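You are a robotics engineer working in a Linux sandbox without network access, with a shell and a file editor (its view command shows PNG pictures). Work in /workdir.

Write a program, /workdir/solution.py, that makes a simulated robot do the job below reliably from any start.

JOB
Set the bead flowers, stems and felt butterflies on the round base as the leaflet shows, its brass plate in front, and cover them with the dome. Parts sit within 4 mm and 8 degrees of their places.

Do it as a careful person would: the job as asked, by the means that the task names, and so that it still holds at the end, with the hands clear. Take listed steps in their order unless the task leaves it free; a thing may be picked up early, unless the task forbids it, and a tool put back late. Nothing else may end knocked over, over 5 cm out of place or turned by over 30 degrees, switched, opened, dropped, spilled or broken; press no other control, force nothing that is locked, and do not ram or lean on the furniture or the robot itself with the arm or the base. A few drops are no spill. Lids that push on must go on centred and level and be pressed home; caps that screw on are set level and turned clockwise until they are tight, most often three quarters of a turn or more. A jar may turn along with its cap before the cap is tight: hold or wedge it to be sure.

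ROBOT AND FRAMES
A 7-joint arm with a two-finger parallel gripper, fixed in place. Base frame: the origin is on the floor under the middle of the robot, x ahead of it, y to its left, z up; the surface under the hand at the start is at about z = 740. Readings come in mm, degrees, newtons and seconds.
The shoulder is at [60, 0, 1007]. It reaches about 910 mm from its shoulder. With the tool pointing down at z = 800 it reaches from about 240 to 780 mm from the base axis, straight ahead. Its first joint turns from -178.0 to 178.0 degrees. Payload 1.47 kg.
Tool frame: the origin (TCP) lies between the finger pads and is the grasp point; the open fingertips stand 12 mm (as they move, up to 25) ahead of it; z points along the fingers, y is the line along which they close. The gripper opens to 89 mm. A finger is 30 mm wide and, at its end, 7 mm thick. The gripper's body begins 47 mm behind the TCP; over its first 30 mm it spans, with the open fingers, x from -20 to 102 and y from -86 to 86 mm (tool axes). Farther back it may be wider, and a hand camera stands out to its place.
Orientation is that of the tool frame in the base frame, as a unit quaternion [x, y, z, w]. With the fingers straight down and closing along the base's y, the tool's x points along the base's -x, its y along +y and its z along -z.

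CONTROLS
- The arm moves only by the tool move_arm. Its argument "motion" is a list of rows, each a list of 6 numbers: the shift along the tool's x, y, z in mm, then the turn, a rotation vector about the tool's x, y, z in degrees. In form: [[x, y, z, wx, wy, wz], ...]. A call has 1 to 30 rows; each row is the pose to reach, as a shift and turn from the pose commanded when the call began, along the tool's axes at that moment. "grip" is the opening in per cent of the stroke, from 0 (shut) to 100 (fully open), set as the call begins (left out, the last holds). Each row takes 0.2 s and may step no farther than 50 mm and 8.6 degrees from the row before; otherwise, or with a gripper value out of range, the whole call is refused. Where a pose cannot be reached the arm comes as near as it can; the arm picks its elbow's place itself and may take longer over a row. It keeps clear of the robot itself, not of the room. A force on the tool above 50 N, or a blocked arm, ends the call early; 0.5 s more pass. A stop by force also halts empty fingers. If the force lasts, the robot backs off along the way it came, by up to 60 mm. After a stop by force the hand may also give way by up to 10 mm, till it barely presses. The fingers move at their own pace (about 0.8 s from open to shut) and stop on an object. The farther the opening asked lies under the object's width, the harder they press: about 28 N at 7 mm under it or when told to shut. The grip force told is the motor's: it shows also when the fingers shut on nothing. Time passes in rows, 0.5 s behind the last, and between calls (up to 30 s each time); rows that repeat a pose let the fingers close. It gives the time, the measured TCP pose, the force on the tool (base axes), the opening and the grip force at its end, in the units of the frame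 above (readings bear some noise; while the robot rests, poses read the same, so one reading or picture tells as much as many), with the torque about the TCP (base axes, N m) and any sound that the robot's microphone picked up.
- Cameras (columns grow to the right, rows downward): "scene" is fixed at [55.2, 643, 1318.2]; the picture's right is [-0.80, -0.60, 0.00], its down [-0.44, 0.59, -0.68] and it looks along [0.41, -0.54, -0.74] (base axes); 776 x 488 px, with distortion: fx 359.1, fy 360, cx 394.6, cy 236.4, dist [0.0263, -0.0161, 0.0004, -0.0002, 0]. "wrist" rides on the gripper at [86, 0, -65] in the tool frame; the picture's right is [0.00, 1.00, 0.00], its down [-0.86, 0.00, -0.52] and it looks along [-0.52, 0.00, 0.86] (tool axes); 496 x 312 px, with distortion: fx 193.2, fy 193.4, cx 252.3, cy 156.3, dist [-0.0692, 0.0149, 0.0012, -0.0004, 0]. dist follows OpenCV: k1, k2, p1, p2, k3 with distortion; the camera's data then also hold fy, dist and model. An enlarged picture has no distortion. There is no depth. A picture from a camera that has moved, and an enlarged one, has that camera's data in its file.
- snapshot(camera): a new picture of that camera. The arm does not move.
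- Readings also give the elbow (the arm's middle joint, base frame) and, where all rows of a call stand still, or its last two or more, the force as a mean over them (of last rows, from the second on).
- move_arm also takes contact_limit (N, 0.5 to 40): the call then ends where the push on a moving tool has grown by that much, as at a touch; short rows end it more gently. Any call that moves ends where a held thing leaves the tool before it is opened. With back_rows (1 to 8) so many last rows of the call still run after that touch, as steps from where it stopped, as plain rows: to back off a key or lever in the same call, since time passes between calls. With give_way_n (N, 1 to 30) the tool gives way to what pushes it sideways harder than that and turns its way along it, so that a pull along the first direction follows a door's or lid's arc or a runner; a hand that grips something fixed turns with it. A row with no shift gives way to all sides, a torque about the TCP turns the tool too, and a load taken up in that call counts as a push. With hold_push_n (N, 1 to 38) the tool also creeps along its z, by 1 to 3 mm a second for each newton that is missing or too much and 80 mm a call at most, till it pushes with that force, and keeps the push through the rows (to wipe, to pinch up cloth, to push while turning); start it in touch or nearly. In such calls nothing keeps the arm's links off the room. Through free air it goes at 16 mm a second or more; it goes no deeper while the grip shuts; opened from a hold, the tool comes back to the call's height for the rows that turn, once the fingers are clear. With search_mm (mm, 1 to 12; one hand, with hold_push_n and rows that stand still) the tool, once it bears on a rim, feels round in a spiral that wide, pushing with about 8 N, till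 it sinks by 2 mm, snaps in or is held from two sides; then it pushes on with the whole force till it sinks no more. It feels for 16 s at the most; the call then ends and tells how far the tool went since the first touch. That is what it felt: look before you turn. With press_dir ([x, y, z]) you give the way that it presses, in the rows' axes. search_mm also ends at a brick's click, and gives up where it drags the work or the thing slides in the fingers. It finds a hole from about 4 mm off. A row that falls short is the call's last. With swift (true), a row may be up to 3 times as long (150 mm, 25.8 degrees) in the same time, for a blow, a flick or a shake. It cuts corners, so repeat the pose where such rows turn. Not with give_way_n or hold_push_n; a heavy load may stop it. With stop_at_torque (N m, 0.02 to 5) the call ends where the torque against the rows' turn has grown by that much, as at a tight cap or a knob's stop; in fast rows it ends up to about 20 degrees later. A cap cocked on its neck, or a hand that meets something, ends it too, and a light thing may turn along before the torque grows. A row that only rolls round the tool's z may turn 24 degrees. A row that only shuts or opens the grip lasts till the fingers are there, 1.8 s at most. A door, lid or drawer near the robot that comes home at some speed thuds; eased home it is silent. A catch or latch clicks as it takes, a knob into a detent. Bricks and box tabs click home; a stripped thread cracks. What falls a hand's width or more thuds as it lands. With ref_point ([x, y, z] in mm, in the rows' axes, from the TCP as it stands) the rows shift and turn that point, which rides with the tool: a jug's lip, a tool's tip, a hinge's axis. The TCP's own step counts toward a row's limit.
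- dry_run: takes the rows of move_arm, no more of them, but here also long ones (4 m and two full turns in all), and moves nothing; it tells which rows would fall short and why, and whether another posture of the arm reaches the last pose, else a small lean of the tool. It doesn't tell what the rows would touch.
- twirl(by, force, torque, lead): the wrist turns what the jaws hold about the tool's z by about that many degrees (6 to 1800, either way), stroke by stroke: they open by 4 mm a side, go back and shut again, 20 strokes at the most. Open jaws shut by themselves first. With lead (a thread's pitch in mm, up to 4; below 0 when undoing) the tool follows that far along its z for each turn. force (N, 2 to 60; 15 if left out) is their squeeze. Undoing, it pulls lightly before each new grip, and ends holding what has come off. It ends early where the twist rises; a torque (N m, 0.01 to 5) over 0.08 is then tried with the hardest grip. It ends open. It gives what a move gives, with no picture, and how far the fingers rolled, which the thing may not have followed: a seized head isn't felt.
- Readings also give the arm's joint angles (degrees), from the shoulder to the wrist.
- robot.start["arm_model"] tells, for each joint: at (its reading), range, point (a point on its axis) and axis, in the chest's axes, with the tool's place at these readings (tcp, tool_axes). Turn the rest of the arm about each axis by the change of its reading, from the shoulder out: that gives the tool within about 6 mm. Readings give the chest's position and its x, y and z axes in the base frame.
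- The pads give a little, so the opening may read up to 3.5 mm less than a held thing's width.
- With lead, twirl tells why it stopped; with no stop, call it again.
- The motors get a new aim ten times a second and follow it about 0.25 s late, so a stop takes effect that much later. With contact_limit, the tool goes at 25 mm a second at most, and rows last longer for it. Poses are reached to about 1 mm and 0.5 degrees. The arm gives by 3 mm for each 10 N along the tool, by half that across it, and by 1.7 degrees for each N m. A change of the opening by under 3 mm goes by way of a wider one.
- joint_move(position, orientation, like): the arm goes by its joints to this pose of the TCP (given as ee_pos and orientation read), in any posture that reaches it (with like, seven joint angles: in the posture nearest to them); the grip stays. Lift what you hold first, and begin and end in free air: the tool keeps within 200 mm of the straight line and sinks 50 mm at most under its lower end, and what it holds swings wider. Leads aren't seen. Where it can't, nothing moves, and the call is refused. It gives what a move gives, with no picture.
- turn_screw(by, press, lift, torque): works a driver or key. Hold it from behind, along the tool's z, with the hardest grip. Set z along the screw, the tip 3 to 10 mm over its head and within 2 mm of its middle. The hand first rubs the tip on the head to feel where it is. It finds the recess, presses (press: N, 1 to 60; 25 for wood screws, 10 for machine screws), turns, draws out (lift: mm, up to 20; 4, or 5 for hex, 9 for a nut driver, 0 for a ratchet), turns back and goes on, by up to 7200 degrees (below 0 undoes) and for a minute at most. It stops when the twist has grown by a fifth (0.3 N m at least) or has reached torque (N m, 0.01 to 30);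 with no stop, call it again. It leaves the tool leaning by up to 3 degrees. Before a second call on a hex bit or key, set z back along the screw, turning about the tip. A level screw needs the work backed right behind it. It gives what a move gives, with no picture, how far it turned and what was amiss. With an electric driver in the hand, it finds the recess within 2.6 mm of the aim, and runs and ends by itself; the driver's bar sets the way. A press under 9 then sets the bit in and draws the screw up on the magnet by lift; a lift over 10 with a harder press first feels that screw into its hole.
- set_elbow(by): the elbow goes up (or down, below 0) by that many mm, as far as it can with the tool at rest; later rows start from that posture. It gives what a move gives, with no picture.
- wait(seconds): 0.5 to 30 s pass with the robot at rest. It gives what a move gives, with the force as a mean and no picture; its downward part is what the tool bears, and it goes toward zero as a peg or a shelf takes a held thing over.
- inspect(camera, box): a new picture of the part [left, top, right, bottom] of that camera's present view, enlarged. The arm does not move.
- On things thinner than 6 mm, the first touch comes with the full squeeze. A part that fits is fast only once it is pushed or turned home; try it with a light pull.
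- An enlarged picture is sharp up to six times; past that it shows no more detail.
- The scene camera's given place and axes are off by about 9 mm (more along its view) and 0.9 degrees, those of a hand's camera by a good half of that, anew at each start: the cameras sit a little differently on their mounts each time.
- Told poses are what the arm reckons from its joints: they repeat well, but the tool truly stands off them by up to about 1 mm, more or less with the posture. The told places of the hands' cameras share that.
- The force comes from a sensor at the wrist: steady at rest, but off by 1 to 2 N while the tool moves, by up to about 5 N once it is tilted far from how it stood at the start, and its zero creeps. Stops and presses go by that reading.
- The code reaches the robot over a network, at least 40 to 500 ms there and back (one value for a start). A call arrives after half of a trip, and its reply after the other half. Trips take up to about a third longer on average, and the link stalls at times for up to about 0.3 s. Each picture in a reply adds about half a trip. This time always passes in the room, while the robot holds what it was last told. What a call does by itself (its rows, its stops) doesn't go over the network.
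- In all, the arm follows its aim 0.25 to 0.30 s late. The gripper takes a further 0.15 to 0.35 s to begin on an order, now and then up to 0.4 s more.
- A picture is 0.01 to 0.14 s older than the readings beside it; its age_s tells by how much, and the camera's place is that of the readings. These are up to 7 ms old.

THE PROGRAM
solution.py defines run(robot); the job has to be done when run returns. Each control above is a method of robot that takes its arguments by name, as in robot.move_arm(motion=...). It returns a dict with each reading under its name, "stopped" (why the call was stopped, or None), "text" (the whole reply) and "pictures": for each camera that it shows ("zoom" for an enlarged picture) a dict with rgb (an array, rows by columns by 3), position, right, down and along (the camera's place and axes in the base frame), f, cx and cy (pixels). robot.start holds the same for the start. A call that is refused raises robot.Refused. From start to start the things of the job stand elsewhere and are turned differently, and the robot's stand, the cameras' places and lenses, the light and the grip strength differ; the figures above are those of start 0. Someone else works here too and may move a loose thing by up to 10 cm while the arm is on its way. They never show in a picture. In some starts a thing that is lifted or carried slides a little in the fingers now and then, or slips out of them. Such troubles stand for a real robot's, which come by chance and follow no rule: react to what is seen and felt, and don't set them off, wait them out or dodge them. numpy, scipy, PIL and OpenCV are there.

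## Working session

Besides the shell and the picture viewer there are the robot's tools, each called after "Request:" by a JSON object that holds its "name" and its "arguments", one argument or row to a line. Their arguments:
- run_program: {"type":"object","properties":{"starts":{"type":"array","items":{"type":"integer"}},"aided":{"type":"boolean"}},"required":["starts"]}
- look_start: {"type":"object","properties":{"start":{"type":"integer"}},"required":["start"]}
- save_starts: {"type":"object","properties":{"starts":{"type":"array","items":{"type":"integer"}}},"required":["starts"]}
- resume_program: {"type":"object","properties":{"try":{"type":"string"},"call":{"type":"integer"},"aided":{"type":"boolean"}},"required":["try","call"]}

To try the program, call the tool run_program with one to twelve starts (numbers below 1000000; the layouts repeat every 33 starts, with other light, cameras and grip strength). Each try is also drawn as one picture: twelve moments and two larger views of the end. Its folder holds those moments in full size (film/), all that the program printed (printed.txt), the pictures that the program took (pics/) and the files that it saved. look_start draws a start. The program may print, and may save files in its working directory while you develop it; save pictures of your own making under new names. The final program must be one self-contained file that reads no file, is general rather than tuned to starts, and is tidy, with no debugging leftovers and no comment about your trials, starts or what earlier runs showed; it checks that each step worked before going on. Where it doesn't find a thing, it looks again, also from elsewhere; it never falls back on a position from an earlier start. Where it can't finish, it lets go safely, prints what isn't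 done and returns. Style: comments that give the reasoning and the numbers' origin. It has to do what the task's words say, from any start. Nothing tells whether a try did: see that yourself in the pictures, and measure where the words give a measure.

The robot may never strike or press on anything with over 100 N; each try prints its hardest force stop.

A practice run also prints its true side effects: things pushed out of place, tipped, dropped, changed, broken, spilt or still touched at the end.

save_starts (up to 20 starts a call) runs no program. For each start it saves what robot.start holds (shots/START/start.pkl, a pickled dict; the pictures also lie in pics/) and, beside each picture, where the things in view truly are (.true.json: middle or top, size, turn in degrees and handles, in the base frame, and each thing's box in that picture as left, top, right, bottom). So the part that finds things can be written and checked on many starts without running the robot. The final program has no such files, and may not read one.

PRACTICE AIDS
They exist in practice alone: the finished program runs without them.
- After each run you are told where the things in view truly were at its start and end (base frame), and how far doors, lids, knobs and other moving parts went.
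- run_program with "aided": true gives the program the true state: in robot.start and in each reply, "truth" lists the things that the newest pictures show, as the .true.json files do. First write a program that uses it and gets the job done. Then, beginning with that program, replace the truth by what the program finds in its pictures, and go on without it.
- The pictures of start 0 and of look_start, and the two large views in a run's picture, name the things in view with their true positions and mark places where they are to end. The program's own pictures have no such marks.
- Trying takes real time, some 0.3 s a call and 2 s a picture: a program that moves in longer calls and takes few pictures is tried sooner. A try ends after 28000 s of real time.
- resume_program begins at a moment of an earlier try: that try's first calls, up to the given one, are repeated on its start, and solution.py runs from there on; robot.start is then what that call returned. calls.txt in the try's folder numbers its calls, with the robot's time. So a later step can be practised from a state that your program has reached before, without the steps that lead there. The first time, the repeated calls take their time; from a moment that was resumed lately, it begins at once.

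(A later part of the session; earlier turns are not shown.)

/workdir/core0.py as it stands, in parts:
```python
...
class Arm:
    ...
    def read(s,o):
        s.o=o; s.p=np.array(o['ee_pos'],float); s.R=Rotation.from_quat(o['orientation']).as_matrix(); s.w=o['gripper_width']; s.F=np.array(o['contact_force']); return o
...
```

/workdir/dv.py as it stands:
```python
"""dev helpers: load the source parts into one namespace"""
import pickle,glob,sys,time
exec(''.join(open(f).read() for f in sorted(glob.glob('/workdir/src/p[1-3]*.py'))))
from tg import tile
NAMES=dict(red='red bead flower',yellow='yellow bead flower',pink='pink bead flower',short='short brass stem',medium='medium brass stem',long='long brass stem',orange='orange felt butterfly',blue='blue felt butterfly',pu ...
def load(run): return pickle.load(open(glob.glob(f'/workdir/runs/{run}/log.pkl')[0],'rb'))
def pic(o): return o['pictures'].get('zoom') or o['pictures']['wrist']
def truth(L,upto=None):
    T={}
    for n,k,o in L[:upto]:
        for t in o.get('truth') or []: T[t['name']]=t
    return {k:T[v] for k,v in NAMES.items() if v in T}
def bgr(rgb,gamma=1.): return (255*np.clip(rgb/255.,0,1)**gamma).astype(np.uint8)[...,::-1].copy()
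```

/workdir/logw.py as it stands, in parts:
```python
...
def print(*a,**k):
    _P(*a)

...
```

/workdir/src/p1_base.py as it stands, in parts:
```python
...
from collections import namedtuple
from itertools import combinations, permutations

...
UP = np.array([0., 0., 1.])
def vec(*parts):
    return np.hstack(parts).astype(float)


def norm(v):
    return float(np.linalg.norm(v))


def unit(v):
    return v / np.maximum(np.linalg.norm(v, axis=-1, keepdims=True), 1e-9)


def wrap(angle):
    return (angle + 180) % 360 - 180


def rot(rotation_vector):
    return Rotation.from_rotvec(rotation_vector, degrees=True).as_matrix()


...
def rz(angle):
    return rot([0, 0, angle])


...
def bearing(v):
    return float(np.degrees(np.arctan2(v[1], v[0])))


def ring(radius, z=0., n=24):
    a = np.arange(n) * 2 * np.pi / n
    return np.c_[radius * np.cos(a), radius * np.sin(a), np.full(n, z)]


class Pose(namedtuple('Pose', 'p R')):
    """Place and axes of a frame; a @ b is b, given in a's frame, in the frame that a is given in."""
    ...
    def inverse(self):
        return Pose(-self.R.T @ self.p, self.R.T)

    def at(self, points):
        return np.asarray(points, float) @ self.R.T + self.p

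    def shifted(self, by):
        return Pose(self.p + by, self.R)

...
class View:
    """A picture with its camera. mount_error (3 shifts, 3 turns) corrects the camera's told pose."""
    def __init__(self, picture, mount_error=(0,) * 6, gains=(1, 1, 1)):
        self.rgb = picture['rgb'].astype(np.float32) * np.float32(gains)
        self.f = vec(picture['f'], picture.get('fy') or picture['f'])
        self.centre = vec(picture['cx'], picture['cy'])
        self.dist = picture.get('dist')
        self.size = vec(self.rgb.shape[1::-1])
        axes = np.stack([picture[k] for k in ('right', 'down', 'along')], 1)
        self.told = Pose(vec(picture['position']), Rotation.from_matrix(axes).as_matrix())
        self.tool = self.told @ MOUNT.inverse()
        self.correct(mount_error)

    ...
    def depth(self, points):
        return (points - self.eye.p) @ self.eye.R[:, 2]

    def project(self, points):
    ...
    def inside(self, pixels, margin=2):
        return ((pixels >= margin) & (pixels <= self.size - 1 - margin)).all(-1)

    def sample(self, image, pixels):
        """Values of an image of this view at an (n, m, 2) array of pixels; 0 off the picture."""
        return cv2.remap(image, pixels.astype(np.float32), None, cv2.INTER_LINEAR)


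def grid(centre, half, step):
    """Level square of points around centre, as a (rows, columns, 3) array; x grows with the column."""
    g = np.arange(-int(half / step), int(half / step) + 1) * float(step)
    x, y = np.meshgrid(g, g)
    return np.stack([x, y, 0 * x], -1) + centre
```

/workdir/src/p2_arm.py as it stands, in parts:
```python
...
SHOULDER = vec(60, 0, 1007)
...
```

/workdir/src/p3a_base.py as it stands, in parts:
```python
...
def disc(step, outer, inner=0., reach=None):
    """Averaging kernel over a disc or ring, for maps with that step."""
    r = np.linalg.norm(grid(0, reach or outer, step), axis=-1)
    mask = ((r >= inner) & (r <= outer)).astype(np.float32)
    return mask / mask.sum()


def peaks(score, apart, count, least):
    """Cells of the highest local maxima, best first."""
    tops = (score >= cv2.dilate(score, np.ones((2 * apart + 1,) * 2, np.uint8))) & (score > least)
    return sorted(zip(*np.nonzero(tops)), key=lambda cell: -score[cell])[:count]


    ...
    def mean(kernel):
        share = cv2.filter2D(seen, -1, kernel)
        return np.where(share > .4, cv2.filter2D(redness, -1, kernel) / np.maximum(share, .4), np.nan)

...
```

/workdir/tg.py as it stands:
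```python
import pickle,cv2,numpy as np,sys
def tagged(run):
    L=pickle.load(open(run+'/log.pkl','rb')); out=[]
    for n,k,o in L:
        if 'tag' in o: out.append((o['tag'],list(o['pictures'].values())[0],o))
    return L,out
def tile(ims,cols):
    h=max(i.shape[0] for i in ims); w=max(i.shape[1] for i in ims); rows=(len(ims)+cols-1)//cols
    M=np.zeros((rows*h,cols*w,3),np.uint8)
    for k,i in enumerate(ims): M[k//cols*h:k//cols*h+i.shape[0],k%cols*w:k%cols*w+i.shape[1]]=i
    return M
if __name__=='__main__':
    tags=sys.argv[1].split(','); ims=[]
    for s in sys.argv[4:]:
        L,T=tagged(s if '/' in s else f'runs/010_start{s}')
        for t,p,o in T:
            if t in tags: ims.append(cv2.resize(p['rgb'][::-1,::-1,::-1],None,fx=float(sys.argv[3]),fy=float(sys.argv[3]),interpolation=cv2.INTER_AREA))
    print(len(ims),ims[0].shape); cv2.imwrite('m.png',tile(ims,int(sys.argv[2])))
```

View /workdir/m.png

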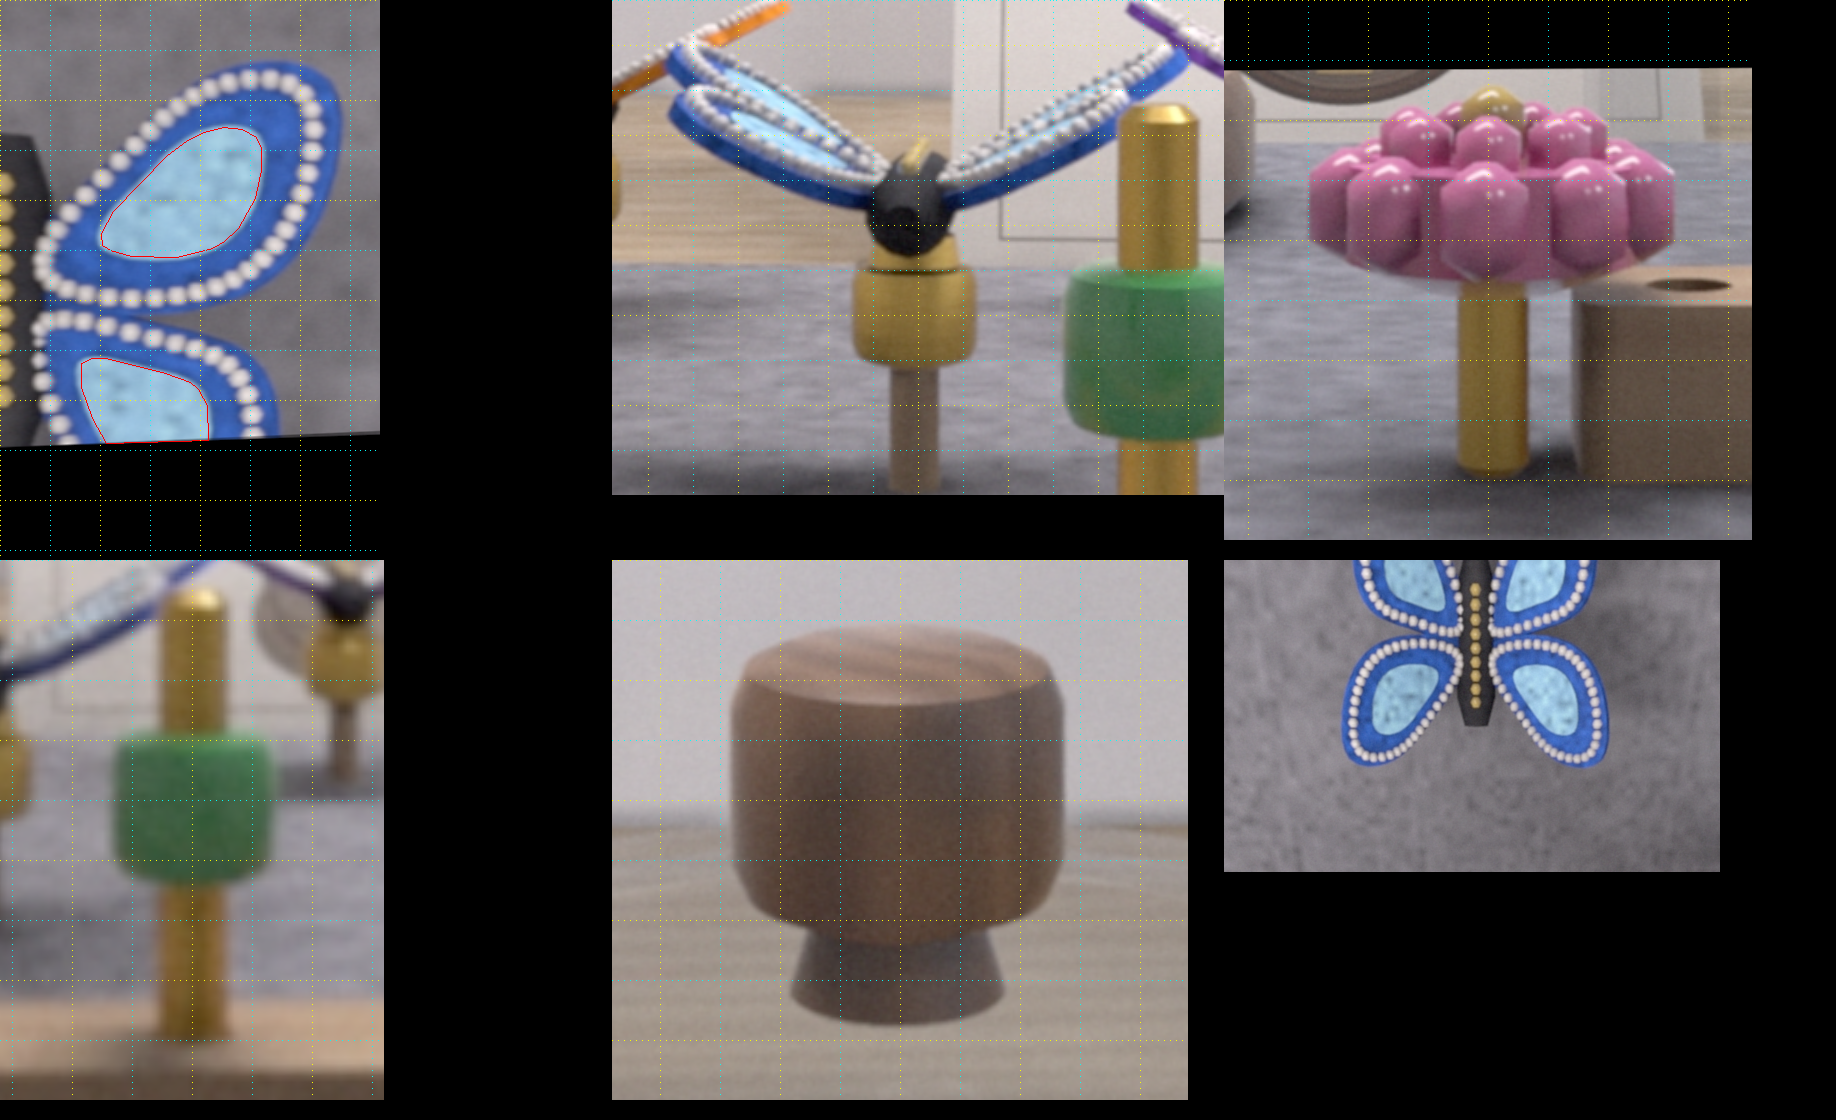

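```bash
cd /workdir && cat > src/p3b_shapes.py <<'E'


# ---------------------------------------------------------------------------------- shapes

# Hue, its half width, least and most saturation of each material, with the grey felt as white point.
COLOURS = {
    'red': (-4, 13, .42, 2), 'pink': (-29, 17, .3, 2), 'yellow': (49, 10, .5, 2), 'green': (130, 45, .28, 2),
    'blue': (-148, 30, .26, 2), 'purple': (-75, 30, .19, 2), 'orange': (37, 22, .5, 2),
    'blue patch': (-161, 13, .24, .6), 'purple patch': (-57, 17, .17, .46), 'orange patch': (51, 12, .42, 2),
    'brass': (39, 14, .48, 2), 'walnut': (21, 9, .13, .6), 'felt': (0, 360, -1, .16)}


def likeness(view, colour):
    """Picture of how much each pixel is of that colour. Only its differences count, 1 being a full step."""
    if colour not in view.maps:
        hue, saturation, value = cv2.split(cv2.cvtColor(view.smooth, cv2.COLOR_RGB2HSV))
        saturation = saturation * value / (value + 5)  # the grain in dark places is no colour
        if colour in ('white', 'black'):
            like = np.log2(value + 5) * (1.5 if colour == 'white' else -1) - 4 * saturation
        else:
            middle, half, least, most = COLOURS[colour]
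            margins = (half - np.abs(wrap(hue - middle))) / 8, (saturation - least) / .14, (most - saturation) / .14
            like = np.clip(np.minimum.reduce(margins) + .5, 0, 1)
        view.maps[colour] = like.astype(np.float32)
    return view.maps[colour]


# A shape is a list of convex pieces. band is how far a piece's colour reaches in from its outline, samples
# how many places of the outline are looked at, and of two pieces that with the nearer anchor hides the other.
Piece = namedtuple('Piece', 'points colour band samples anchor trust')


def piece(points, colour, band, samples, anchor=None, trust=1.):
    points = np.concatenate(points)
    return Piece(points, colour, band, samples, points.mean(0) if anchor is None else anchor, trust)


def turned(profile, colour, band, samples, **more):
    """Piece that is round about the z axis, from (radius, height) pairs."""
    return piece([ring(radius, z, 36 if radius > 8 else 20) for radius, z in profile], colour, band, samples, **more)


def flower_shape(colour):
    """Origin at the pin's foot."""
    return [turned([(6, 16), (14.6, 20), (14.6, 25), (8.5, 30), (1.5, 32)], colour, 3, 60),
            turned([(2.3, 0), (2.9, .6), (2.9, 16)], 'brass', 1.5, 50)]


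def stem_shape(length, bead):
    """Origin at the foot."""
    return [turned([(2.3, 0), (2.9, .6), (2.9, length - 23)], 'brass', 1.5, 70),
            turned([(5.2, length - 23), (6.7, length - 20), (6.7, length - 14), (5.7, length - 11.5)], bead, 2, 24,
                   trust=1. if bead == 'green' else .5),
            turned([(2.9, length - 11.5), (2.9, length - .8), (2.1, length)], 'brass', 1.5, 24)]


# Outlines in the wing's plane, which rises by 27 degrees: (out from the body, toward the head).
WINGS = ([(3.5, 3), (5, .5), (10, -.8), (16, -1), (22, .3), (27, 3.5), (31, 9), (33.5, 15), (34, 20), (32.5, 22.8),
          (29, 23.8), (24, 22.8), (17, 19), (10, 13), (5, 7.5)],
         [(3.3, -2), (8, -1), (15, -2), (22, -4), (26, -7.5), (27.8, -12), (27.5, -17), (25, -21), (20, -23),
          (14, -22), (8, -17), (4, -10)])
PATCHES = ([(10.1, 5.6), (13.1, 4.4), (17.6, 4.3), (21.4, 5.2), (23.8, 7.2), (25.5, 10.2), (26.2, 14.5), (25.2, 16.8),
            (22.3, 17.3), (18.7, 16), (14.5, 12.4), (10.9, 8.3)],
           [(8.1, -6.3), (10.5, -5.8), (16.2, -7.2), (19.4, -8.4), (20.8, -11), (20.8, -15), (19.3, -17.6),
            (16.5, -18.3), (13, -16.8), (10, -13.4), (8.2, -9)])


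def butterfly_shape(colour):
    """Origin in the socket's mouth, the head toward y."""
    pieces = [turned([(5.7, 0), (6.8, 2), (6.8, 9), (6, 11)], 'brass', 1.5, 40),
              piece([ring(r, y, 12)[:, [0, 2, 1]] + 17.7 * UP for r, y in ((1.5, -17), (4.7, -9), (4.7, 9), (2.8, 16))],
                    'black', 1.5, 16, trust=.3)]
    for side in (1, -1):
        out, up = vec(side * .891, 0, .454), vec(-side * .454, 0, .891)
        for wing, patch in zip(WINGS, PATCHES):
            wing, patch = (np.array(flat) @ [out, [0, 1, 0]] + 19.65 * UP for flat in (wing, patch))
            pieces += [piece([wing - .6 * up, wing - 3.2 * up], colour, 5, 16, anchor=wing.mean(0), trust=.3),
                       piece([patch], colour + ' patch', 1.5, 20, anchor=wing.mean(0) + .1 * up)]
    return pieces


# The dome is known by its knob; the origin is in the middle of the glass's rim.
KNOB = [turned([(10.5, 140.5), (13.9, 146), (13.9, 157), (12.7, 161)], 'walnut', 3, 60)]
# The board's felt, and the base with its brass plate.
FELT = [piece([[(x, y, 0) for x in (-362, 362) for y in (-157, 157)]], 'felt', 6, 160)]
BASE = [turned([(100, -30), (100, -8)], 'walnut', 5, 90, anchor=-500 * UP),
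        piece([[(x, y, .3) for x in (-16, 16) for y in (-76.5, -67.5)]], 'brass', 2, 30)]

Outline = namedtuple('Outline', 'piece points pixels normals scale')


def outlines(shape, pose, view):
    """The visible outline of each piece: points of the shape, their pixels, outward normals and pixels per mm."""
    found, covers = [], []
    for one in sorted(shape, key=lambda one: norm(pose.at(one.anchor) - view.eye.p)):
        corners = view.project(pose.at(one.points))
        loop = cv2.convexHull(corners.astype(np.float32), returnPoints=False)[:, 0]
        if len(loop) < 3:
            continue
        sides = corners[np.roll(loop, -1)] - corners[loop]
        normals, lengths = unit(sides[:, ::-1] * [1, -1]), np.linalg.norm(sides, axis=1)
        along = (np.arange(one.samples) + .5) / one.samples * lengths.sum()
        side = np.searchsorted(np.cumsum(lengths), along)
        share = ((np.cumsum(lengths)[side] - along) / lengths[side])[:, None]
        points = share * one.points[loop[side]] + (1 - share) * one.points[np.roll(loop, -1)[side]]
        world = pose.at(points)
        pixels, scale = view.project(world), view.f[0] / np.maximum(view.depth(world), 1)
        free = view.inside(pixels, 3) & (view.depth(world) > 30)
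        for starts, outward in covers:
            free &= ((pixels[:, None] - starts) * outward).sum(-1).max(1) > .4 * scale
        covers.append((corners[loop], normals))
        if free.any():
            found.append(Outline(one, points[free], pixels[free], normals[side][free], scale[free]))
    return found


def across(view, image, line, offsets):
    """Values of the image along the outline's normals, at offsets in mm: (points, offsets)."""
    steps = line.scale[:, None] * offsets
    return view.sample(image, line.pixels[:, None] + line.normals[:, None] * steps[..., None])


def support(shape, pose, view):
    """Share of the shape's outline, 0 to 1, at which the picture steps from the piece's colour to another."""
    total, weight = 0., 0.
    for line in outlines(shape, pose, view):
        depths = np.array([.35, .7, 1.]) * max(line.piece.band, 2 / line.scale.mean())
        like = likeness(view, line.piece.colour)
        step = (across(view, like, line, -depths) - across(view, like, line, depths)).mean(1)
        total += np.clip(step, -.3, 1).sum()
        weight += len(step)
    # A shape that is mostly off the picture must not score by the little that shows.
    return total / max(weight, .4 * sum(one.samples for one in shape))


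def edges(shape, pose, view, reach):
    """Seeks the true outline within reach mm of the shape's: points, their pixels, normals per mm and weights."""
    found = []
    for line in outlines(shape, pose, view):
        pitch = max(.5 / line.scale.mean(), reach / 30)
        band, span = max(int(line.piece.band / pitch), 3), max(int(reach / pitch), 3)
        offsets = np.arange(-span - band, span + band + 1) * pitch
        sums = np.cumsum(across(view, likeness(view, line.piece.colour), line, offsets), axis=1)
        step = np.clip((2 * sums[:, band:-band] - sums[:, :-2 * band] - sums[:, 2 * band:]) / band, 0, 1)
        # The colour's step picks the edge; the steepest change of light places it, without the colour's bias.
        slope = np.linalg.norm(np.gradient(across(view, view.smooth, line, offsets), axis=1), axis=2)[:, band:-band]
        offsets = offsets[band:-band]
        merit = step ** 2 * (slope + .3 * slope.max(1, keepdims=True)) * np.exp(-.5 * (offsets / offsets[-1]) ** 2)
        best = merit.argmax(1)
        near = merit ** 3 * (np.abs(np.arange(len(offsets)) - best[:, None]) <= 2)
        offset = near @ offsets / (near.sum(1) + 1e-12)
        weight = np.clip(2 * step[np.arange(len(best)), best] - .3, 0, 1) * line.piece.trust
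        found.append((line.points, line.pixels + line.normals * (offset * line.scale)[:, None],
                      line.normals / line.scale[:, None], weight))
    return [np.concatenate(column) for column in zip(*found)]


def fit(shape, pose, views, slack, reach=4., frame=None):
    """The pose near the given one at which the shape's outline lies on the edges in the views.

    slack is the doubt in the given pose: three shifts and three turns in frame (by default the base
    frame's axes at the shape's origin). The search narrows from reach mm to 1.
    """
    frame = frame or Pose(pose.p, np.eye(3))
    local, slack = frame.inverse() @ pose, np.maximum(vec(slack), 1e-3)

    def moved(x):
        return frame @ Pose(x[:3], rot(x[3:6])) @ local

    x = np.zeros(7)  # the last is by how much blur and thresholds swell the outline
    prior = np.diag(1 / vec(slack, .2) ** 2)
    for width in np.geomspace(reach, 1, 3 + int(2 * np.log2(reach))):
        seen = [(view, *columns) for view in views if (columns := edges(shape, moved(x), view, width))]
        if not seen:
            break

        def misfit(y):
            place = moved(y)
            return np.concatenate([((view.project(place.at(points)) - pixels) * normals).sum(1) + y[6]
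                                   for view, points, pixels, normals, _ in seen])

        errors = misfit(x)
        slopes = np.stack([(misfit(x + .01 * unit_step) - errors) / .01 for unit_step in np.eye(7)], 1)
        trust, change = np.concatenate([weights for *_, weights in seen]), np.zeros(7)
        for _ in range(6):
            # Neighbouring edges err alike, so each counts as if it were good to 0.6 mm only.
            weights = trust / (1 + ((errors + slopes @ change) / (.3 * width)) ** 2) / .6 ** 2
            change = -np.linalg.solve(slopes.T * weights @ slopes + prior, slopes.T @ (weights * errors) + prior @ x)
        x = x + change
    return moved(x)
E
python - <<'E'
import re
s=open('/workdir/src/p1_base.py').read()
s=s.replace("        self.f = vec(picture['f']","        self.smooth = cv2.GaussianBlur(self.rgb, (0, 0), .8)\n        self.maps = {}\n        self.f = vec(picture['f']")
open('/workdir/src/p1_base.py','w').write(s)
E
cat >> dv.py <<'E'
LEN=dict(short=51.5,medium=75.5,long=99.5); BEAD=dict(short='green',medium='white',long='black')
SH={**{k:flower_shape(k) for k in('red','yellow','pink')},**{k:stem_shape(LEN[k],BEAD[k]) for k in LEN},**{k:butterfly_shape(k) for k in('blue','purple','orange')},'dome':KNOB,'base':BASE,'board':FELT}
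def tpose(t,k): return Pose(vec(t['centre'][:2],{'base':780,'board':750}.get(k,t['foot_top_z'][0])),rz(t['yaw']))
def draw(view,items,scale=1,crop=None,text=''):
    im=cv2.resize(bgr(view.rgb*110/max(np.median(view.rgb),20),.8),None,fx=scale,fy=scale,interpolation=cv2.INTER_CUBIC); A=[]
    for shape,pose,*col in items:
        for l in outlines(shape,pose,view):
            for p in l.pixels: q=(p+.5)*scale-.5; A.append(q); cv2.circle(im,(int(q[0]*8),int(q[1]*8)),6,col[0] if col else (0,255,0),-1,cv2.LINE_AA,3)
    if crop and A:
        c=(np.min(A,0)+np.max(A,0))/2; im=cv2.getRectSubPix(im,crop,tuple(np.round(c)))
    im=im[::-1,::-1].copy(); cv2.putText(im,text,(2,12),0,.4,(0,255,255)); return im
E
cat > t5.py <<'E'
from dv import *
C=pickle.load(open('cal.pkl','rb')); G=pickle.load(open('gains.pkl','rb')); ims=[]
for s in (3,10,20,15,2,11):
    L=load(f'010_start{s}'); T=truth(L); row=[]
    for _,_,o in L:
        k=o.get('tag')
        if k in SH:
            v=View(pic(o),C[s],G[s]); p0=tpose(T[k],k); t0=time.time()
            p=fit(SH[k],p0.shifted(vec(2,-2,0)),[v],[5,5,0,0,0,10 if k in('blue','purple','orange') else 0],5)
            row.append(f"{k[:3]} {(p.p-p0.p)[:2].round(1)} {support(SH[k],p,v):.2f}")
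            if s in(10,20) and k not in('pink',): ims.append(draw(v,[(SH[k],p)],1.5,(400,320),f'{s} {k}'))
    print(s,*row,round(time.time()-t0,2))
cv2.imwrite('m.png',tile(ims[:15],5))
E
python t5.py
```

```text
3 dom [-0.1  0.2] 0.81 yel [0.9 0.3] 0.94 red [-0.   1.2] 0.91 pin [0.4 0.9] 0.94 lon [ 1. -0.] 0.80 sho [0.2 0.6] 0.51 med [-0.9  0.5] 0.65 blu [-0.1  0.5] 0.84 pur [-0.   0.5] 0.85 ora [-0.4  0.4] 0.84 0.08
10 dom [-1.6 -0.6] 0.74 yel [-1.2  1. ] 0.90 red [-1.3  1.1] 0.90 pin [-1.5  0.6] 0.86 lon [-0.9  0.4] 0.69 sho [-0.5 -0.4] 0.46 med [-1.6 -0.4] 0.64 blu [-1.3 -0.5] 0.78 pur [-1.5 -0.2] 0.78 ora [-1.5 -0.7] 0.82 0.1
20 dom [ 0.8 -0.4] 0.84 yel [1.2 0.9] 0.91 red [2.1 1. ] 0.89 pin [0.8 0.8] 0.92 lon [1.9 0.7] 0.78 sho [1.5 0.3] 0.50 med [0.4 0.4] 0.72 blu [0.7 0.6] 0.81 pur [1.1 0.8] 0.84 ora [0.4 0.2] 0.81 0.13
15 dom [-0.9  0.1] 0.82 yel [0.  0.6] 0.91 red [-0.3  1.2] 0.88 pin [-0.5  0.8] 0.93 lon [ 0.1 -0.4] 0.68 sho [0.3 0.6] 0.42 med [-0.3  0.1] 0.63 blu [-0.6  0.3] 0.78 pur [-0.7 -0.2] 0.80 ora [-1.2  0.2] 0.82 0.08
2 dom [-1.   1.6] 0.84 yel [-1.   1.3] 0.86 red [0.3 1.4] 0.90 pin [0.3 2. ] 0.92 0.05
11 dom [-1.  -1.6] 0.85 yel [-0.   0.7] 0.88 red [-0.3  0.5] 0.89 pin [0.1 0.4] 0.93 0.05
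```

View /workdir/m.png

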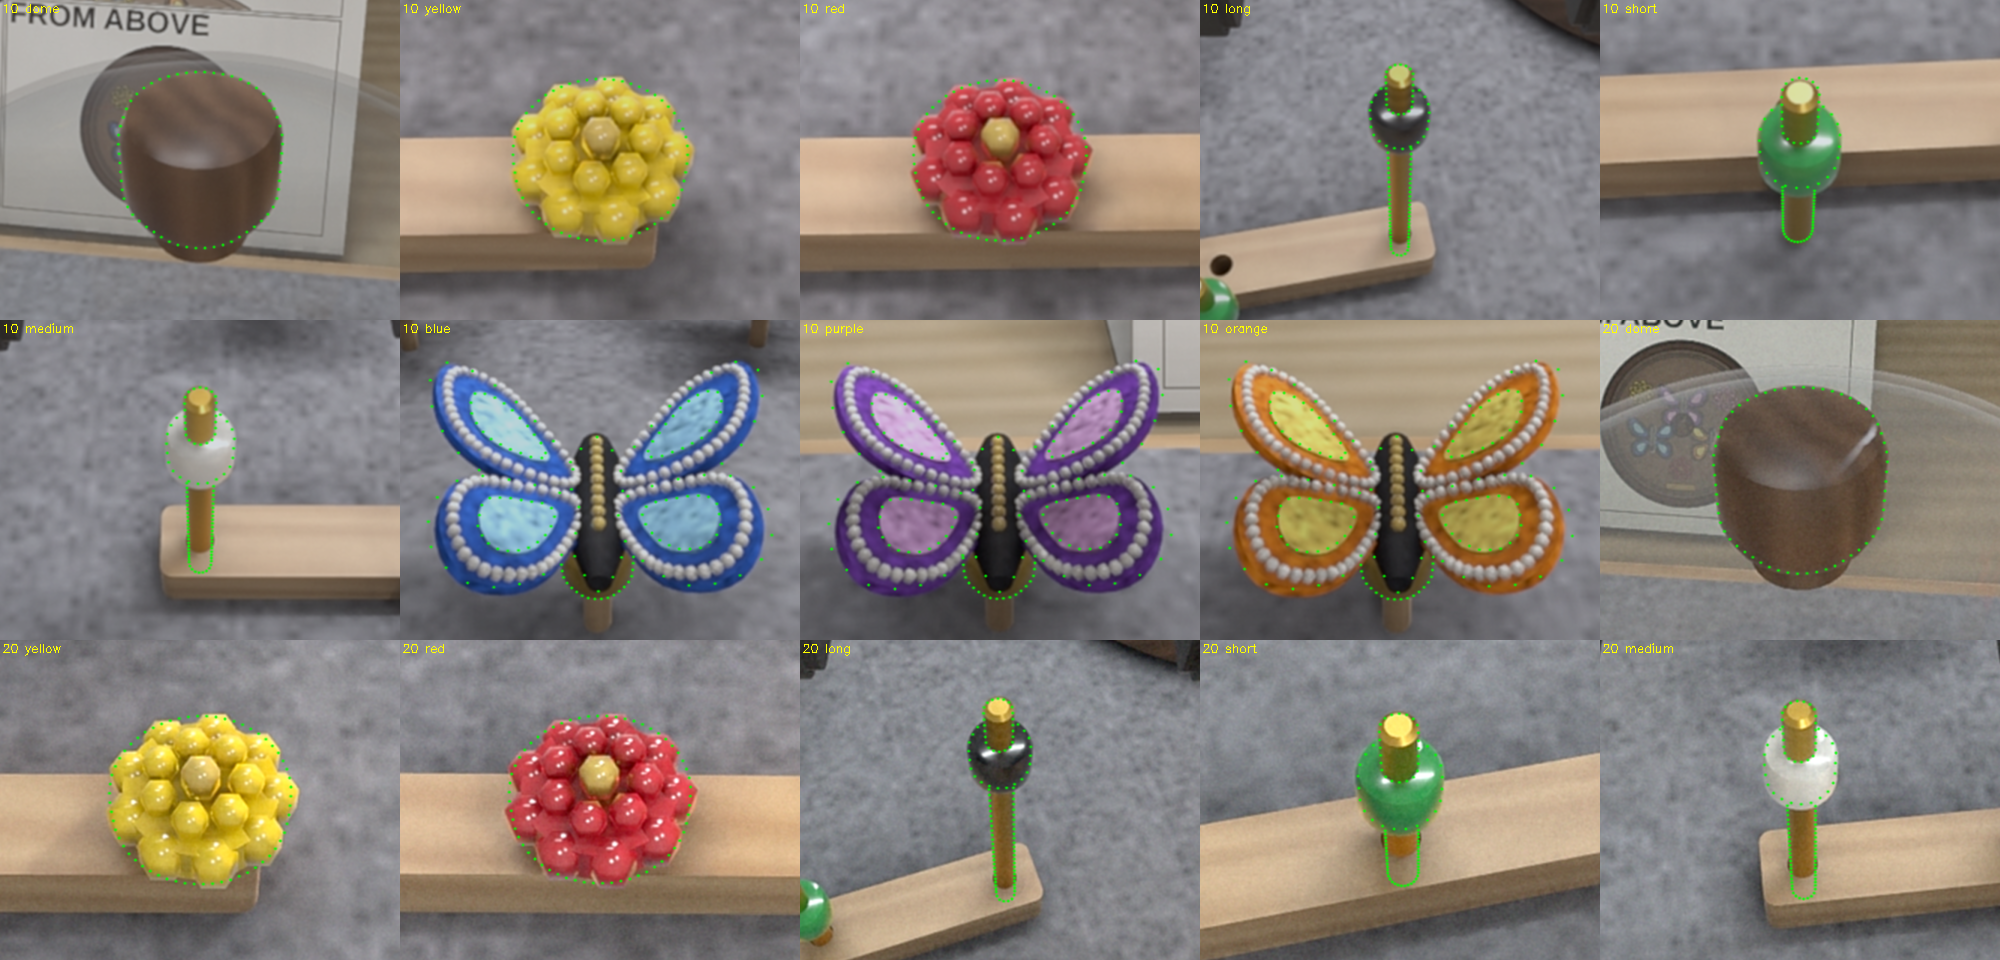

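```bash
cd /workdir && cat > src/p3c_search.py <<'E'


# ---------------------------------------------------------------------------------- the things of the job

class Part:
    """A thing to be set. Its colour is centred on the point spot and covers about radius mm round it."""

    def __init__(self, name, kind, shape, colour, spot, radius, stem=None):
        self.name, self.kind, self.shape, self.colour, self.stem = name, kind, shape, colour, stem
        self.spot, self.radius = spot * UP, radius
        self.points = np.concatenate([one.points for one in shape])
        self.pose = None  # where it was last seen
        self.done = False

    def __str__(self):
        return 'the dome' if self.kind == 'dome' else f'the {self.name} {self.kind}'


STEM_LENGTHS = dict(short=51.5, medium=75.5, long=99.5)
PEG_HEIGHT = 14.  # of a butterfly's mouth over the board, on its peg


def leaflet_parts():
    """The parts in the order of the leaflet's steps 2 to 7."""
    flowers = [Part(name, 'flower', flower_shape(name), name, 25, 14) for name in ('red', 'yellow', 'pink')]
    stems = [Part(name, 'stem', stem_shape(length, bead), bead, length - 17, 6)
             for (name, length), bead in zip(STEM_LENGTHS.items(), ('green', 'white', 'black'))]
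    butterflies = [Part(name, 'butterfly', butterfly_shape(name), name, 26, 24, stem)
                   for name, stem in zip(('orange', 'blue', 'purple'), stems)]
    return flowers + stems + butterflies + [Part('dome', 'dome', KNOB, 'walnut', 152, 13)]


def find_board(view, base):
    """Pose of the felt, with y pointing away from the robot: the best of all rectangles near the base."""
    step, best = 5, (0, None)
    points = grid(vec(base.p[:2], BOARD_Z), 650, step)
    pixels = view.project(points)
    felt = (view.sample(likeness(view, 'felt'), pixels) - .5) * view.inside(pixels)
    around, out = grid(0, 420, step), bearing(base.p - SHOULDER)
    for yaw in np.arange(out - 180, out, 3):
        beyond = (np.abs(around @ rz(yaw))[..., :2] - FELT[0].points.max(0)[:2]).max(-1)
        border = -np.sign(beyond) * (np.abs(beyond) < 25)
        score = cv2.filter2D(felt.astype(np.float32), -1, border / np.abs(border).sum())
        cell = np.unravel_index(score.argmax(), score.shape)
        if score[cell] > best[0]:
            best = score[cell], Pose(points[cell], rz(yaw))
    return best[1] and fit(FELT, best[1], [view], (20, 20, 0, 0, 0, 4), reach=16)


def blobs(view, part, centre, half, allowed):
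    """Points at centre's height, behind which the picture shows a patch of the part's colour and size."""
    step = 2
    points = grid(centre, half, step)
    pixels = view.project(points)
    seen = view.inside(pixels) & (view.depth(points) > 40)
    like, radius = view.sample(likeness(view, part.colour), pixels), part.radius
    inner, outer = disc(step, radius), disc(step, 1.5 * radius + 8, 1.3 * radius)
    around = cv2.filter2D(like * seen, -1, outer) / np.maximum(cv2.filter2D(seen.astype(np.float32), -1, outer), .1)
    score = (cv2.filter2D(like, -1, inner) - around) * seen * allowed(points)
    return [points[cell] for cell in peaks(score, radius // step + 3, 4, .08)]


def search(part, views, stances, centre, half, allowed):
    """Poses in which the views seem to show the part, best first, as (support, pose).

    stances are the (height of the origin, axes) to try, in every turn about the vertical that matters.
    """
    guesses = []
    for view in views:
        for height, axes in stances:
            lift = axes @ part.spot
            alike = part.kind != 'butterfly' and abs(axes[2, 2]) > .99
            for blob in blobs(view, part, vec(centre[:2], height + lift[2]), half, allowed):
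                poses = [Pose(blob - rz(yaw) @ lift, rz(yaw) @ axes) for yaw in range(0, 1 if alike else 360, 12)]
                guesses += sorted(((support(part.shape, pose, view), pose, view) for pose in poses),
                                  key=lambda guess: -guess[0])[:2]
    found = []
    for _, pose, view in sorted(guesses, key=lambda guess: -guess[0])[:8]:
        pose = fit(part.shape, pose, [view], (6, 6, 0, 0, 0, 15), reach=6, frame=Pose(pose.at(part.spot), np.eye(3)))
        found.append((support(part.shape, pose, view), pose))
    return sorted(found, key=lambda guess: -guess[0])
E
cat > t6.py <<'E'
from dv import *
C=pickle.load(open('cal.pkl','rb')); G=pickle.load(open('gains.pkl','rb')); ims=[]
for s in (3,10,20,15,2,11):
    L=load(f'010_start{s}'); T=truth(L); t0=time.time()
    V=lambda tag:[View(pic(o),C[s],G[s]) for _,_,o in L if o.get('tag')==tag]
    base=tpose(T['base'],'base'); b=find_board(V('wide')[0],base); print(s,'board',(b.p-tpose(T['board'],'board').p).round(1),round(b.yaw,2),T['board']['yaw'],round(support(FELT,b,V('wide')[0]),2),round(time.time()-t0,1))
    on=lambda P:(np.abs(b.inverse().at(P)[...,:2])<[375,170]).all(-1)
    tiles=V('tile'); row=[]
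    for p in leaflet_parts():
        F=search(p,tiles,[(750+14*(p.kind=='butterfly'),np.eye(3))],b.p,400,on); tp=tpose(T[p.name],p.name)
        good=[f for f in F if norm(f[1].p-tp.p)<8]; bad=[f for f in F if norm(f[1].p-tp.p)>=8]
        row.append(f"{p.name[:3]} {good[0][0] if good else -1:.2f}/{bad[0][0] if bad else 0:.2f} e{norm(F[0][1].p-tp.p):.1f}"+(f" y{F[0][1].yaw:.0f}" if p.kind=='butterfly' else ''))
    print('  ',' | '.join(row),round(time.time()-t0,1))
    pb=fit(BASE,base.shifted(vec(3,3,0)),[tiles[1]],(8,8,0,0,0,5),8); print('   base',(pb.p-base.p).round(1),round(pb.yaw,1),round(support(BASE,pb,tiles[1]),2))
    if s in(3,2): ims+=[draw(V('wide')[0],[(FELT,b)],1.6),draw(tiles[1],[(BASE,pb)],1.6)]
cv2.imwrite('m.png',tile(ims,2))
E
python t6.py
```

```text
3 board [-0.3  1.2 -0. ] -44.98 -45.0 0.83 0.8
   red 0.54/0.07 e1.8 | yel 0.44/0.21 e0.3 | pin 0.78/0.00 e1.4 | sho 0.38/0.00 e1.4 | med 0.60/0.11 e1.5 | lon -1.00/0.06 e299.6 | ora 0.74/0.10 e0.9 y-45 | blu 0.79/0.00 e1.2 y-45 | pur 0.74/0.00 e0.5 y-45 | dom 0.78/0.28 e1.4 8.3
   base [ 0.3  1.6 -0. ] -47.9 0.73
10 board [-0.5  0.8 -0. ] -44.82 -45.0 0.84 0.5
   red 0.59/0.00 e0.8 | yel 0.30/0.12 e1.3 | pin 0.76/0.00 e0.9 | sho 0.37/0.00 e1.2 | med 0.43/0.17 e1.1 | lon -1.00/0.14 e270.2 | ora 0.65/0.09 e1.2 y-45 | blu -1.00/0.21 e27.4 y42 | pur 0.50/0.00 e0.5 y-45 | dom 0.74/0.29 e1.2 7.3
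   base [-0.2  0.6 -0. ] -48.1 0.66
20 board [ 1.3  0.4 -0. ] -44.96 -45.0 0.88 0.6
   red 0.56/0.00 e1.7 | yel 0.47/0.20 e1.5 | pin 0.78/0.00 e0.5 | sho 0.43/0.00 e1.3 | med 0.54/0.14 e0.3 | lon -1.00/0.09 e304.1 | ora 0.71/0.12 e1.1 y-45 | blu 0.77/0.00 e1.2 y-45 | pur 0.65/0.00 e1.0 y-45 | dom 0.80/0.27 e0.8 5.9
   base [ 1.2  0.6 -0. ] -43.8 0.68
15 board [ 0.6  0.4 -0. ] -44.78 -45.0 0.85 0.6
   red 0.44/0.00 e1.0 | yel 0.27/0.18 e1.4 | pin 0.74/0.00 e0.8 | sho 0.36/0.00 e0.9 | med 0.39/0.21 e0.4 | lon -1.00/0.18 e271.5 | ora -1.00/0.28 e31.0 y62 | blu 0.73/0.00 e0.8 y-45 | pur 0.78/0.00 e0.8 y-45 | dom 0.86/0.28 e1.6 6.1
   base [-0.1  1.6 -0. ] -42.5 0.7
2 board [-1.8  1.3  0. ] -45.14 -45.0 0.92 0.8
   red 0.61/0.00 e2.6 | yel 0.59/0.24 e1.9 | pin 0.76/0.00 e1.7 | sho 0.46/0.00 e2.8 | med 0.61/0.15 e3.7 | lon -1.00/0.11 e303.1 | ora -1.00/0.21 e31.1 y38 | blu -1.00/0.22 e29.7 y39 | pur 0.78/0.00 e1.6 y-45 | dom 0.79/0.27 e1.9 7.0
   base [-1.4  1.3 -0. ] -43.5 0.67
11 board [-0.9  1.7 -0. ] -44.79 -45.0 0.88 0.8
   red 0.29/0.00 e0.8 | yel 0.47/0.19 e2.9 | pin 0.71/0.06 e0.7 | sho 0.41/0.00 e2.2 | med 0.54/0.21 e2.5 | lon -1.00/0.11 e327.1 | ora -1.00/0.21 e28.4 y35 | blu -1.00/0.22 e27.6 y39 | pur 0.38/0.00 e0.7 y-45 | dom 0.78/0.30 e2.2 6.0
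   base [ 0.5  0.9 -0. ] -42.5 0.58
```

View /workdir/m.png

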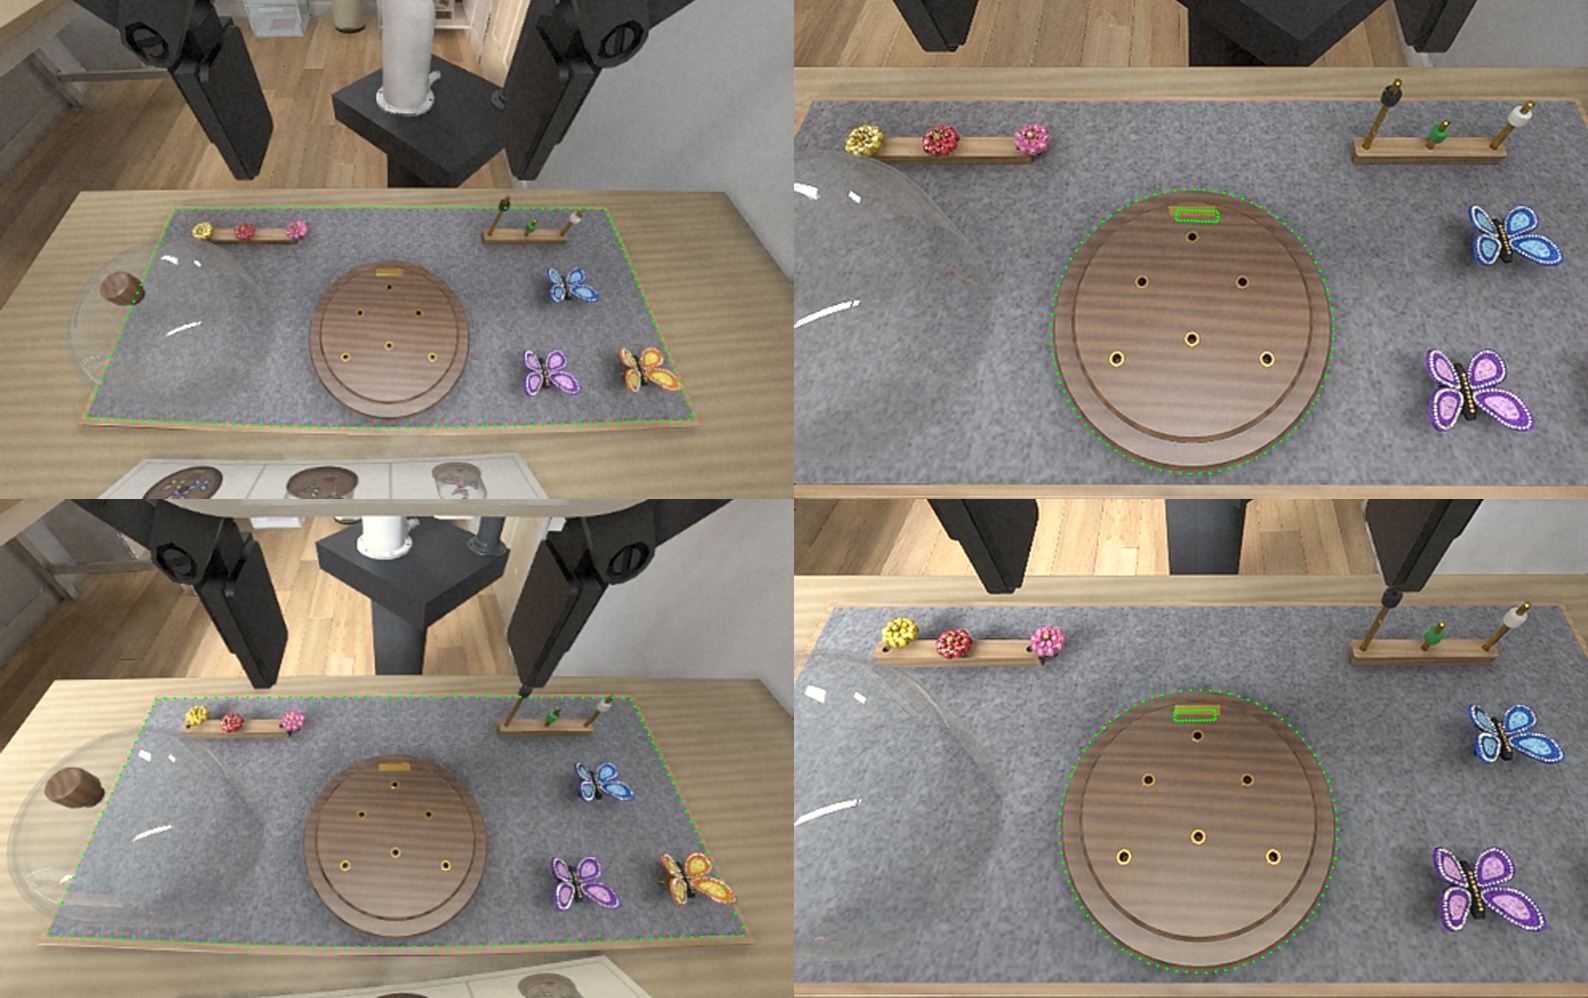

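```bash
cd /workdir && python - <<'E'
s=open('src/p3b_shapes.py').read()
a=s.index('def support'); b=s.index('def edges')
s=s[:a]+'''def supports(shape, pose, view, shifts):
    """Share of the shape's outline, 0 to 1, at which the picture steps from the piece's colour to another.

    There is one value for each of the (n, 2) shifts of the outline, in pixels.
    """
    total, count = np.zeros(len(shifts)), 0
    for line in outlines(shape, pose, view):
        depths = np.array([-1, -.5, .5, 1]) * max(line.piece.band, 2 / line.scale.mean())
        probes = across(line, depths).reshape(-1, 2) + shifts[:, None]
        values = view.sample(likeness(view, line.piece.colour), probes).reshape(len(shifts), -1, 4)
        total += np.clip(values @ [.5, .5, -.5, -.5], -.3, 1).sum(1)
        count += len(line.points)
    # A shape that is mostly off the picture must not score by the little that shows.
    return total / max(count, .4 * sum(one.samples for one in shape))


def support(shape, pose, view):
    return float(supports(shape, pose, view, np.zeros((1, 2)))[0])


'''+s[b:]
a=s.index('def across'); b=s.index('def supports')
s=s[:a]+'''def across(line, offsets):
    """Pixels along the outline's normals, at offsets in mm: (points, offsets, 2)."""
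    return line.pixels[:, None] + line.normals[:, None] * (line.scale[:, None] * offsets)[..., None]


'''+s[b:]
s=s.replace("sums = np.cumsum(across(view, likeness(view, line.piece.colour), line, offsets), axis=1)","probes = across(line, offsets)\n        sums = np.cumsum(view.sample(likeness(view, line.piece.colour), probes), axis=1)")
s=s.replace("np.gradient(across(view, view.smooth, line, offsets), axis=1)","np.gradient(view.sample(view.smooth, probes), axis=1)")
open('src/p3b_shapes.py','w').write(s)
s=open('src/p3c_search.py').read()
a=s.index('def blobs')
s=s[:a]+'''def blobs(view, part, centre, half, allowed):
    """Points at centre's height, behind which the picture shows a patch of the part's colour and size."""
    step, radius = 2, part.radius
    points = grid(centre, half, step)
    pixels = view.project(points)
    seen = view.inside(pixels) & (view.depth(points) > 40) & allowed(points)
    like = cv2.filter2D(view.sample(likeness(view, part.colour), pixels), -1, disc(step, radius))
    # A patch stands out from both sides in every direction, which a mere edge does not.
    beside = [np.roll(like, cells, (0, 1)) for cells in np.rint(ring((2 * radius + 3) / step, n=8)[:, :2]).astype(int)]
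    score = (like - np.sort(beside, axis=0)[4:7].mean(0)) * seen
    return [points[cell] for cell in peaks(score, radius // step + 3, 5, .06)]


def best_shift(part, pose, view, half):
    """(support, pose) after the best level shift by up to half mm."""
    moves, spot = grid(0, half, half / 6).reshape(-1, 3), pose.at(part.spot)
    scores = supports(part.shape, pose, view, view.project(spot + moves) - view.project(spot))
    return scores.max(), pose.shifted(moves[scores.argmax()])


def search(part, views, stances, centre, half, allowed):
    """Poses in which the views seem to show the part, best first, as (support, pose).

    stances are the (height of the origin, axes) to try, in every turn about the vertical that matters.
    """
    guesses = []
    for view, (height, axes) in product(views, stances):
        lift = axes @ part.spot
        alike = part.kind != 'butterfly' and abs(axes[2, 2]) > .99
        for blob in blobs(view, part, vec(centre[:2], height + lift[2]), half, allowed):
            poses = [Pose(blob - rz(yaw) @ lift, rz(yaw) @ axes) for yaw in range(0, 1 if alike else 360, 12)]
            guesses.append((*max((best_shift(part, pose, view, .6 * part.radius) for pose in poses), key=first), view))
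    found = []
    for _, pose, view in sorted(guesses, key=first, reverse=True)[:6]:
        pose = fit(part.shape, pose, [view], (4, 4, 0, 0, 0, 10), frame=Pose(pose.at(part.spot), np.eye(3)))
        found.append((support(part.shape, pose, view), pose))
    return sorted(found, key=first, reverse=True)
'''
open('src/p3c_search.py','w').write(s)
s=open('src/p1_base.py').read()
s=s.replace("combinations, permutations","combinations, permutations, product").replace("def norm(v):","def first(items):\n    return items[0]\n\n\ndef norm(v):")
open('src/p1_base.py','w').write(s)
E
python t6.py; cat > t7.py <<'E'
from dv import *
C=pickle.load(open('cal.pkl','rb')); G=pickle.load(open('gains.pkl','rb')); ims=[]
s=3;L=load(f'010_start{s}'); T=truth(L); B=vec(T['base']['centre'][:2],780)
V=[View(pic(o),C[s],G[s]) for _,_,o in L if o.get('tag')=='cal']
b=Pose(B+[-.62,.22,.89],rz(-45.04))
for v in V[1:]:
    x,y=np.meshgrid(np.arange(-40,40,.125),np.arange(-45,-105,-.125)); im=bgr(v.sample(v.rgb,v.project(b.at(np.stack([x,y,0*x],-1)))),.7)
    for t in range(0,80,10): im[::5,t*8]=(0,255,255)
    for t in range(5,60,10): im[t*8,::5]=(0,255,255)
    ims.append(im)
from t3 import V as W
v=W['B0']; print([np.round(W[k].eye.p) for k in('B0','B1','B2')]); ims.append(bgr(v.rgb[::-1,::-1],.7))
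cv2.imwrite('m.png',tile(ims,3))
E
python t7.py
```

```text
3 board [-0.3  1.2 -0. ] -44.98 -45.0 0.88 0.8
   red 0.57/0.08 e1.2 | yel 0.46/0.27 e0.5 | pin 0.81/0.00 e1.4 | sho 0.39/0.00 e1.4 | med 0.63/0.14 e1.7 | lon 0.75/0.15 e1.3 | ora 0.78/0.20 e0.9 y-45 | blu 0.83/0.00 e1.2 y-45 | pur 0.78/0.00 e0.5 y-45 | dom 0.81/0.24 e1.4 8.0
   base [ 0.3  1.6 -0. ] -47.9 0.76
10 board [-0.5  0.8 -0. ] -44.82 -45.0 0.88 0.7
   red 0.63/0.00 e0.8 | yel 0.31/0.25 e1.4 | pin 0.80/0.00 e0.9 | sho 0.39/0.00 e1.0 | med 0.43/0.20 e6.7 | lon 0.53/0.16 e4.1 | ora 0.69/0.17 e1.2 y-45 | blu 0.80/0.00 e0.5 y-45 | pur 0.51/0.00 e0.4 y-46 | dom 0.78/0.32 e1.2 6.4
   base [-0.2  0.6 -0. ] -48.1 0.72
20 board [ 1.3  0.4 -0. ] -44.96 -45.0 0.92 0.6
   red 0.59/0.03 e1.7 | yel 0.49/0.28 e1.7 | pin 0.81/0.00 e0.6 | sho 0.45/0.00 e1.3 | med 0.56/0.26 e2.7 | lon 0.74/0.14 e0.5 | ora 0.75/0.19 e1.1 y-45 | blu 0.80/0.00 e1.2 y-45 | pur 0.70/0.00 e1.0 y-45 | dom 0.84/0.36 e0.8 7.0
   base [ 1.2  0.6 -0. ] -43.8 0.72
15 board [ 0.6  0.4 -0. ] -44.78 -45.0 0.89 0.6
   red 0.46/0.09 e0.9 | yel 0.28/0.29 e641.6 | pin 0.78/0.00 e0.8 | sho 0.38/0.00 e0.9 | med 0.42/0.23 e0.3 | lon 0.55/0.13 e3.3 | ora 0.71/0.18 e1.2 y-44 | blu 0.77/0.00 e0.8 y-45 | pur 0.82/0.00 e0.8 y-45 | dom 0.90/0.34 e1.6 6.8
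   base [-0.1  1.6 -0. ] -42.5 0.75
2 board [-1.8  1.3  0. ] -45.14 -45.0 0.94 0.6
   red 0.64/0.06 e2.6 | yel 0.62/0.26 e1.9 | pin 0.80/0.00 e1.8 | sho 0.48/0.00 e2.8 | med 0.65/0.15 e3.8 | lon 0.53/0.37 e3.0 | ora 0.74/0.17 e2.7 y-45 | blu 0.79/0.00 e2.3 y-45 | pur 0.82/0.00 e1.6 y-45 | dom 0.83/0.23 e1.9 7.1
   base [-1.4  1.3 -0. ] -43.5 0.68
11 board [-0.9  1.7 -0. ] -44.79 -45.0 0.92 0.5
   red 0.29/0.04 e0.8 | yel 0.50/0.31 e2.8 | pin 0.73/0.08 e0.8 | sho 0.43/0.00 e2.0 | med 0.58/0.15 e2.5 | lon 0.67/0.14 e2.4 | ora 0.71/0.22 e1.3 y-45 | blu 0.80/0.00 e0.5 y-44 | pur 0.40/0.00 e0.8 y-45 | dom 0.81/0.35 e2.2 7.5
   base [ 0.5  0.9 -0. ] -42.5 0.63
[array([416., 385., 964.]), array([306., 275., 892.]), array([306., 275., 892.])]
```

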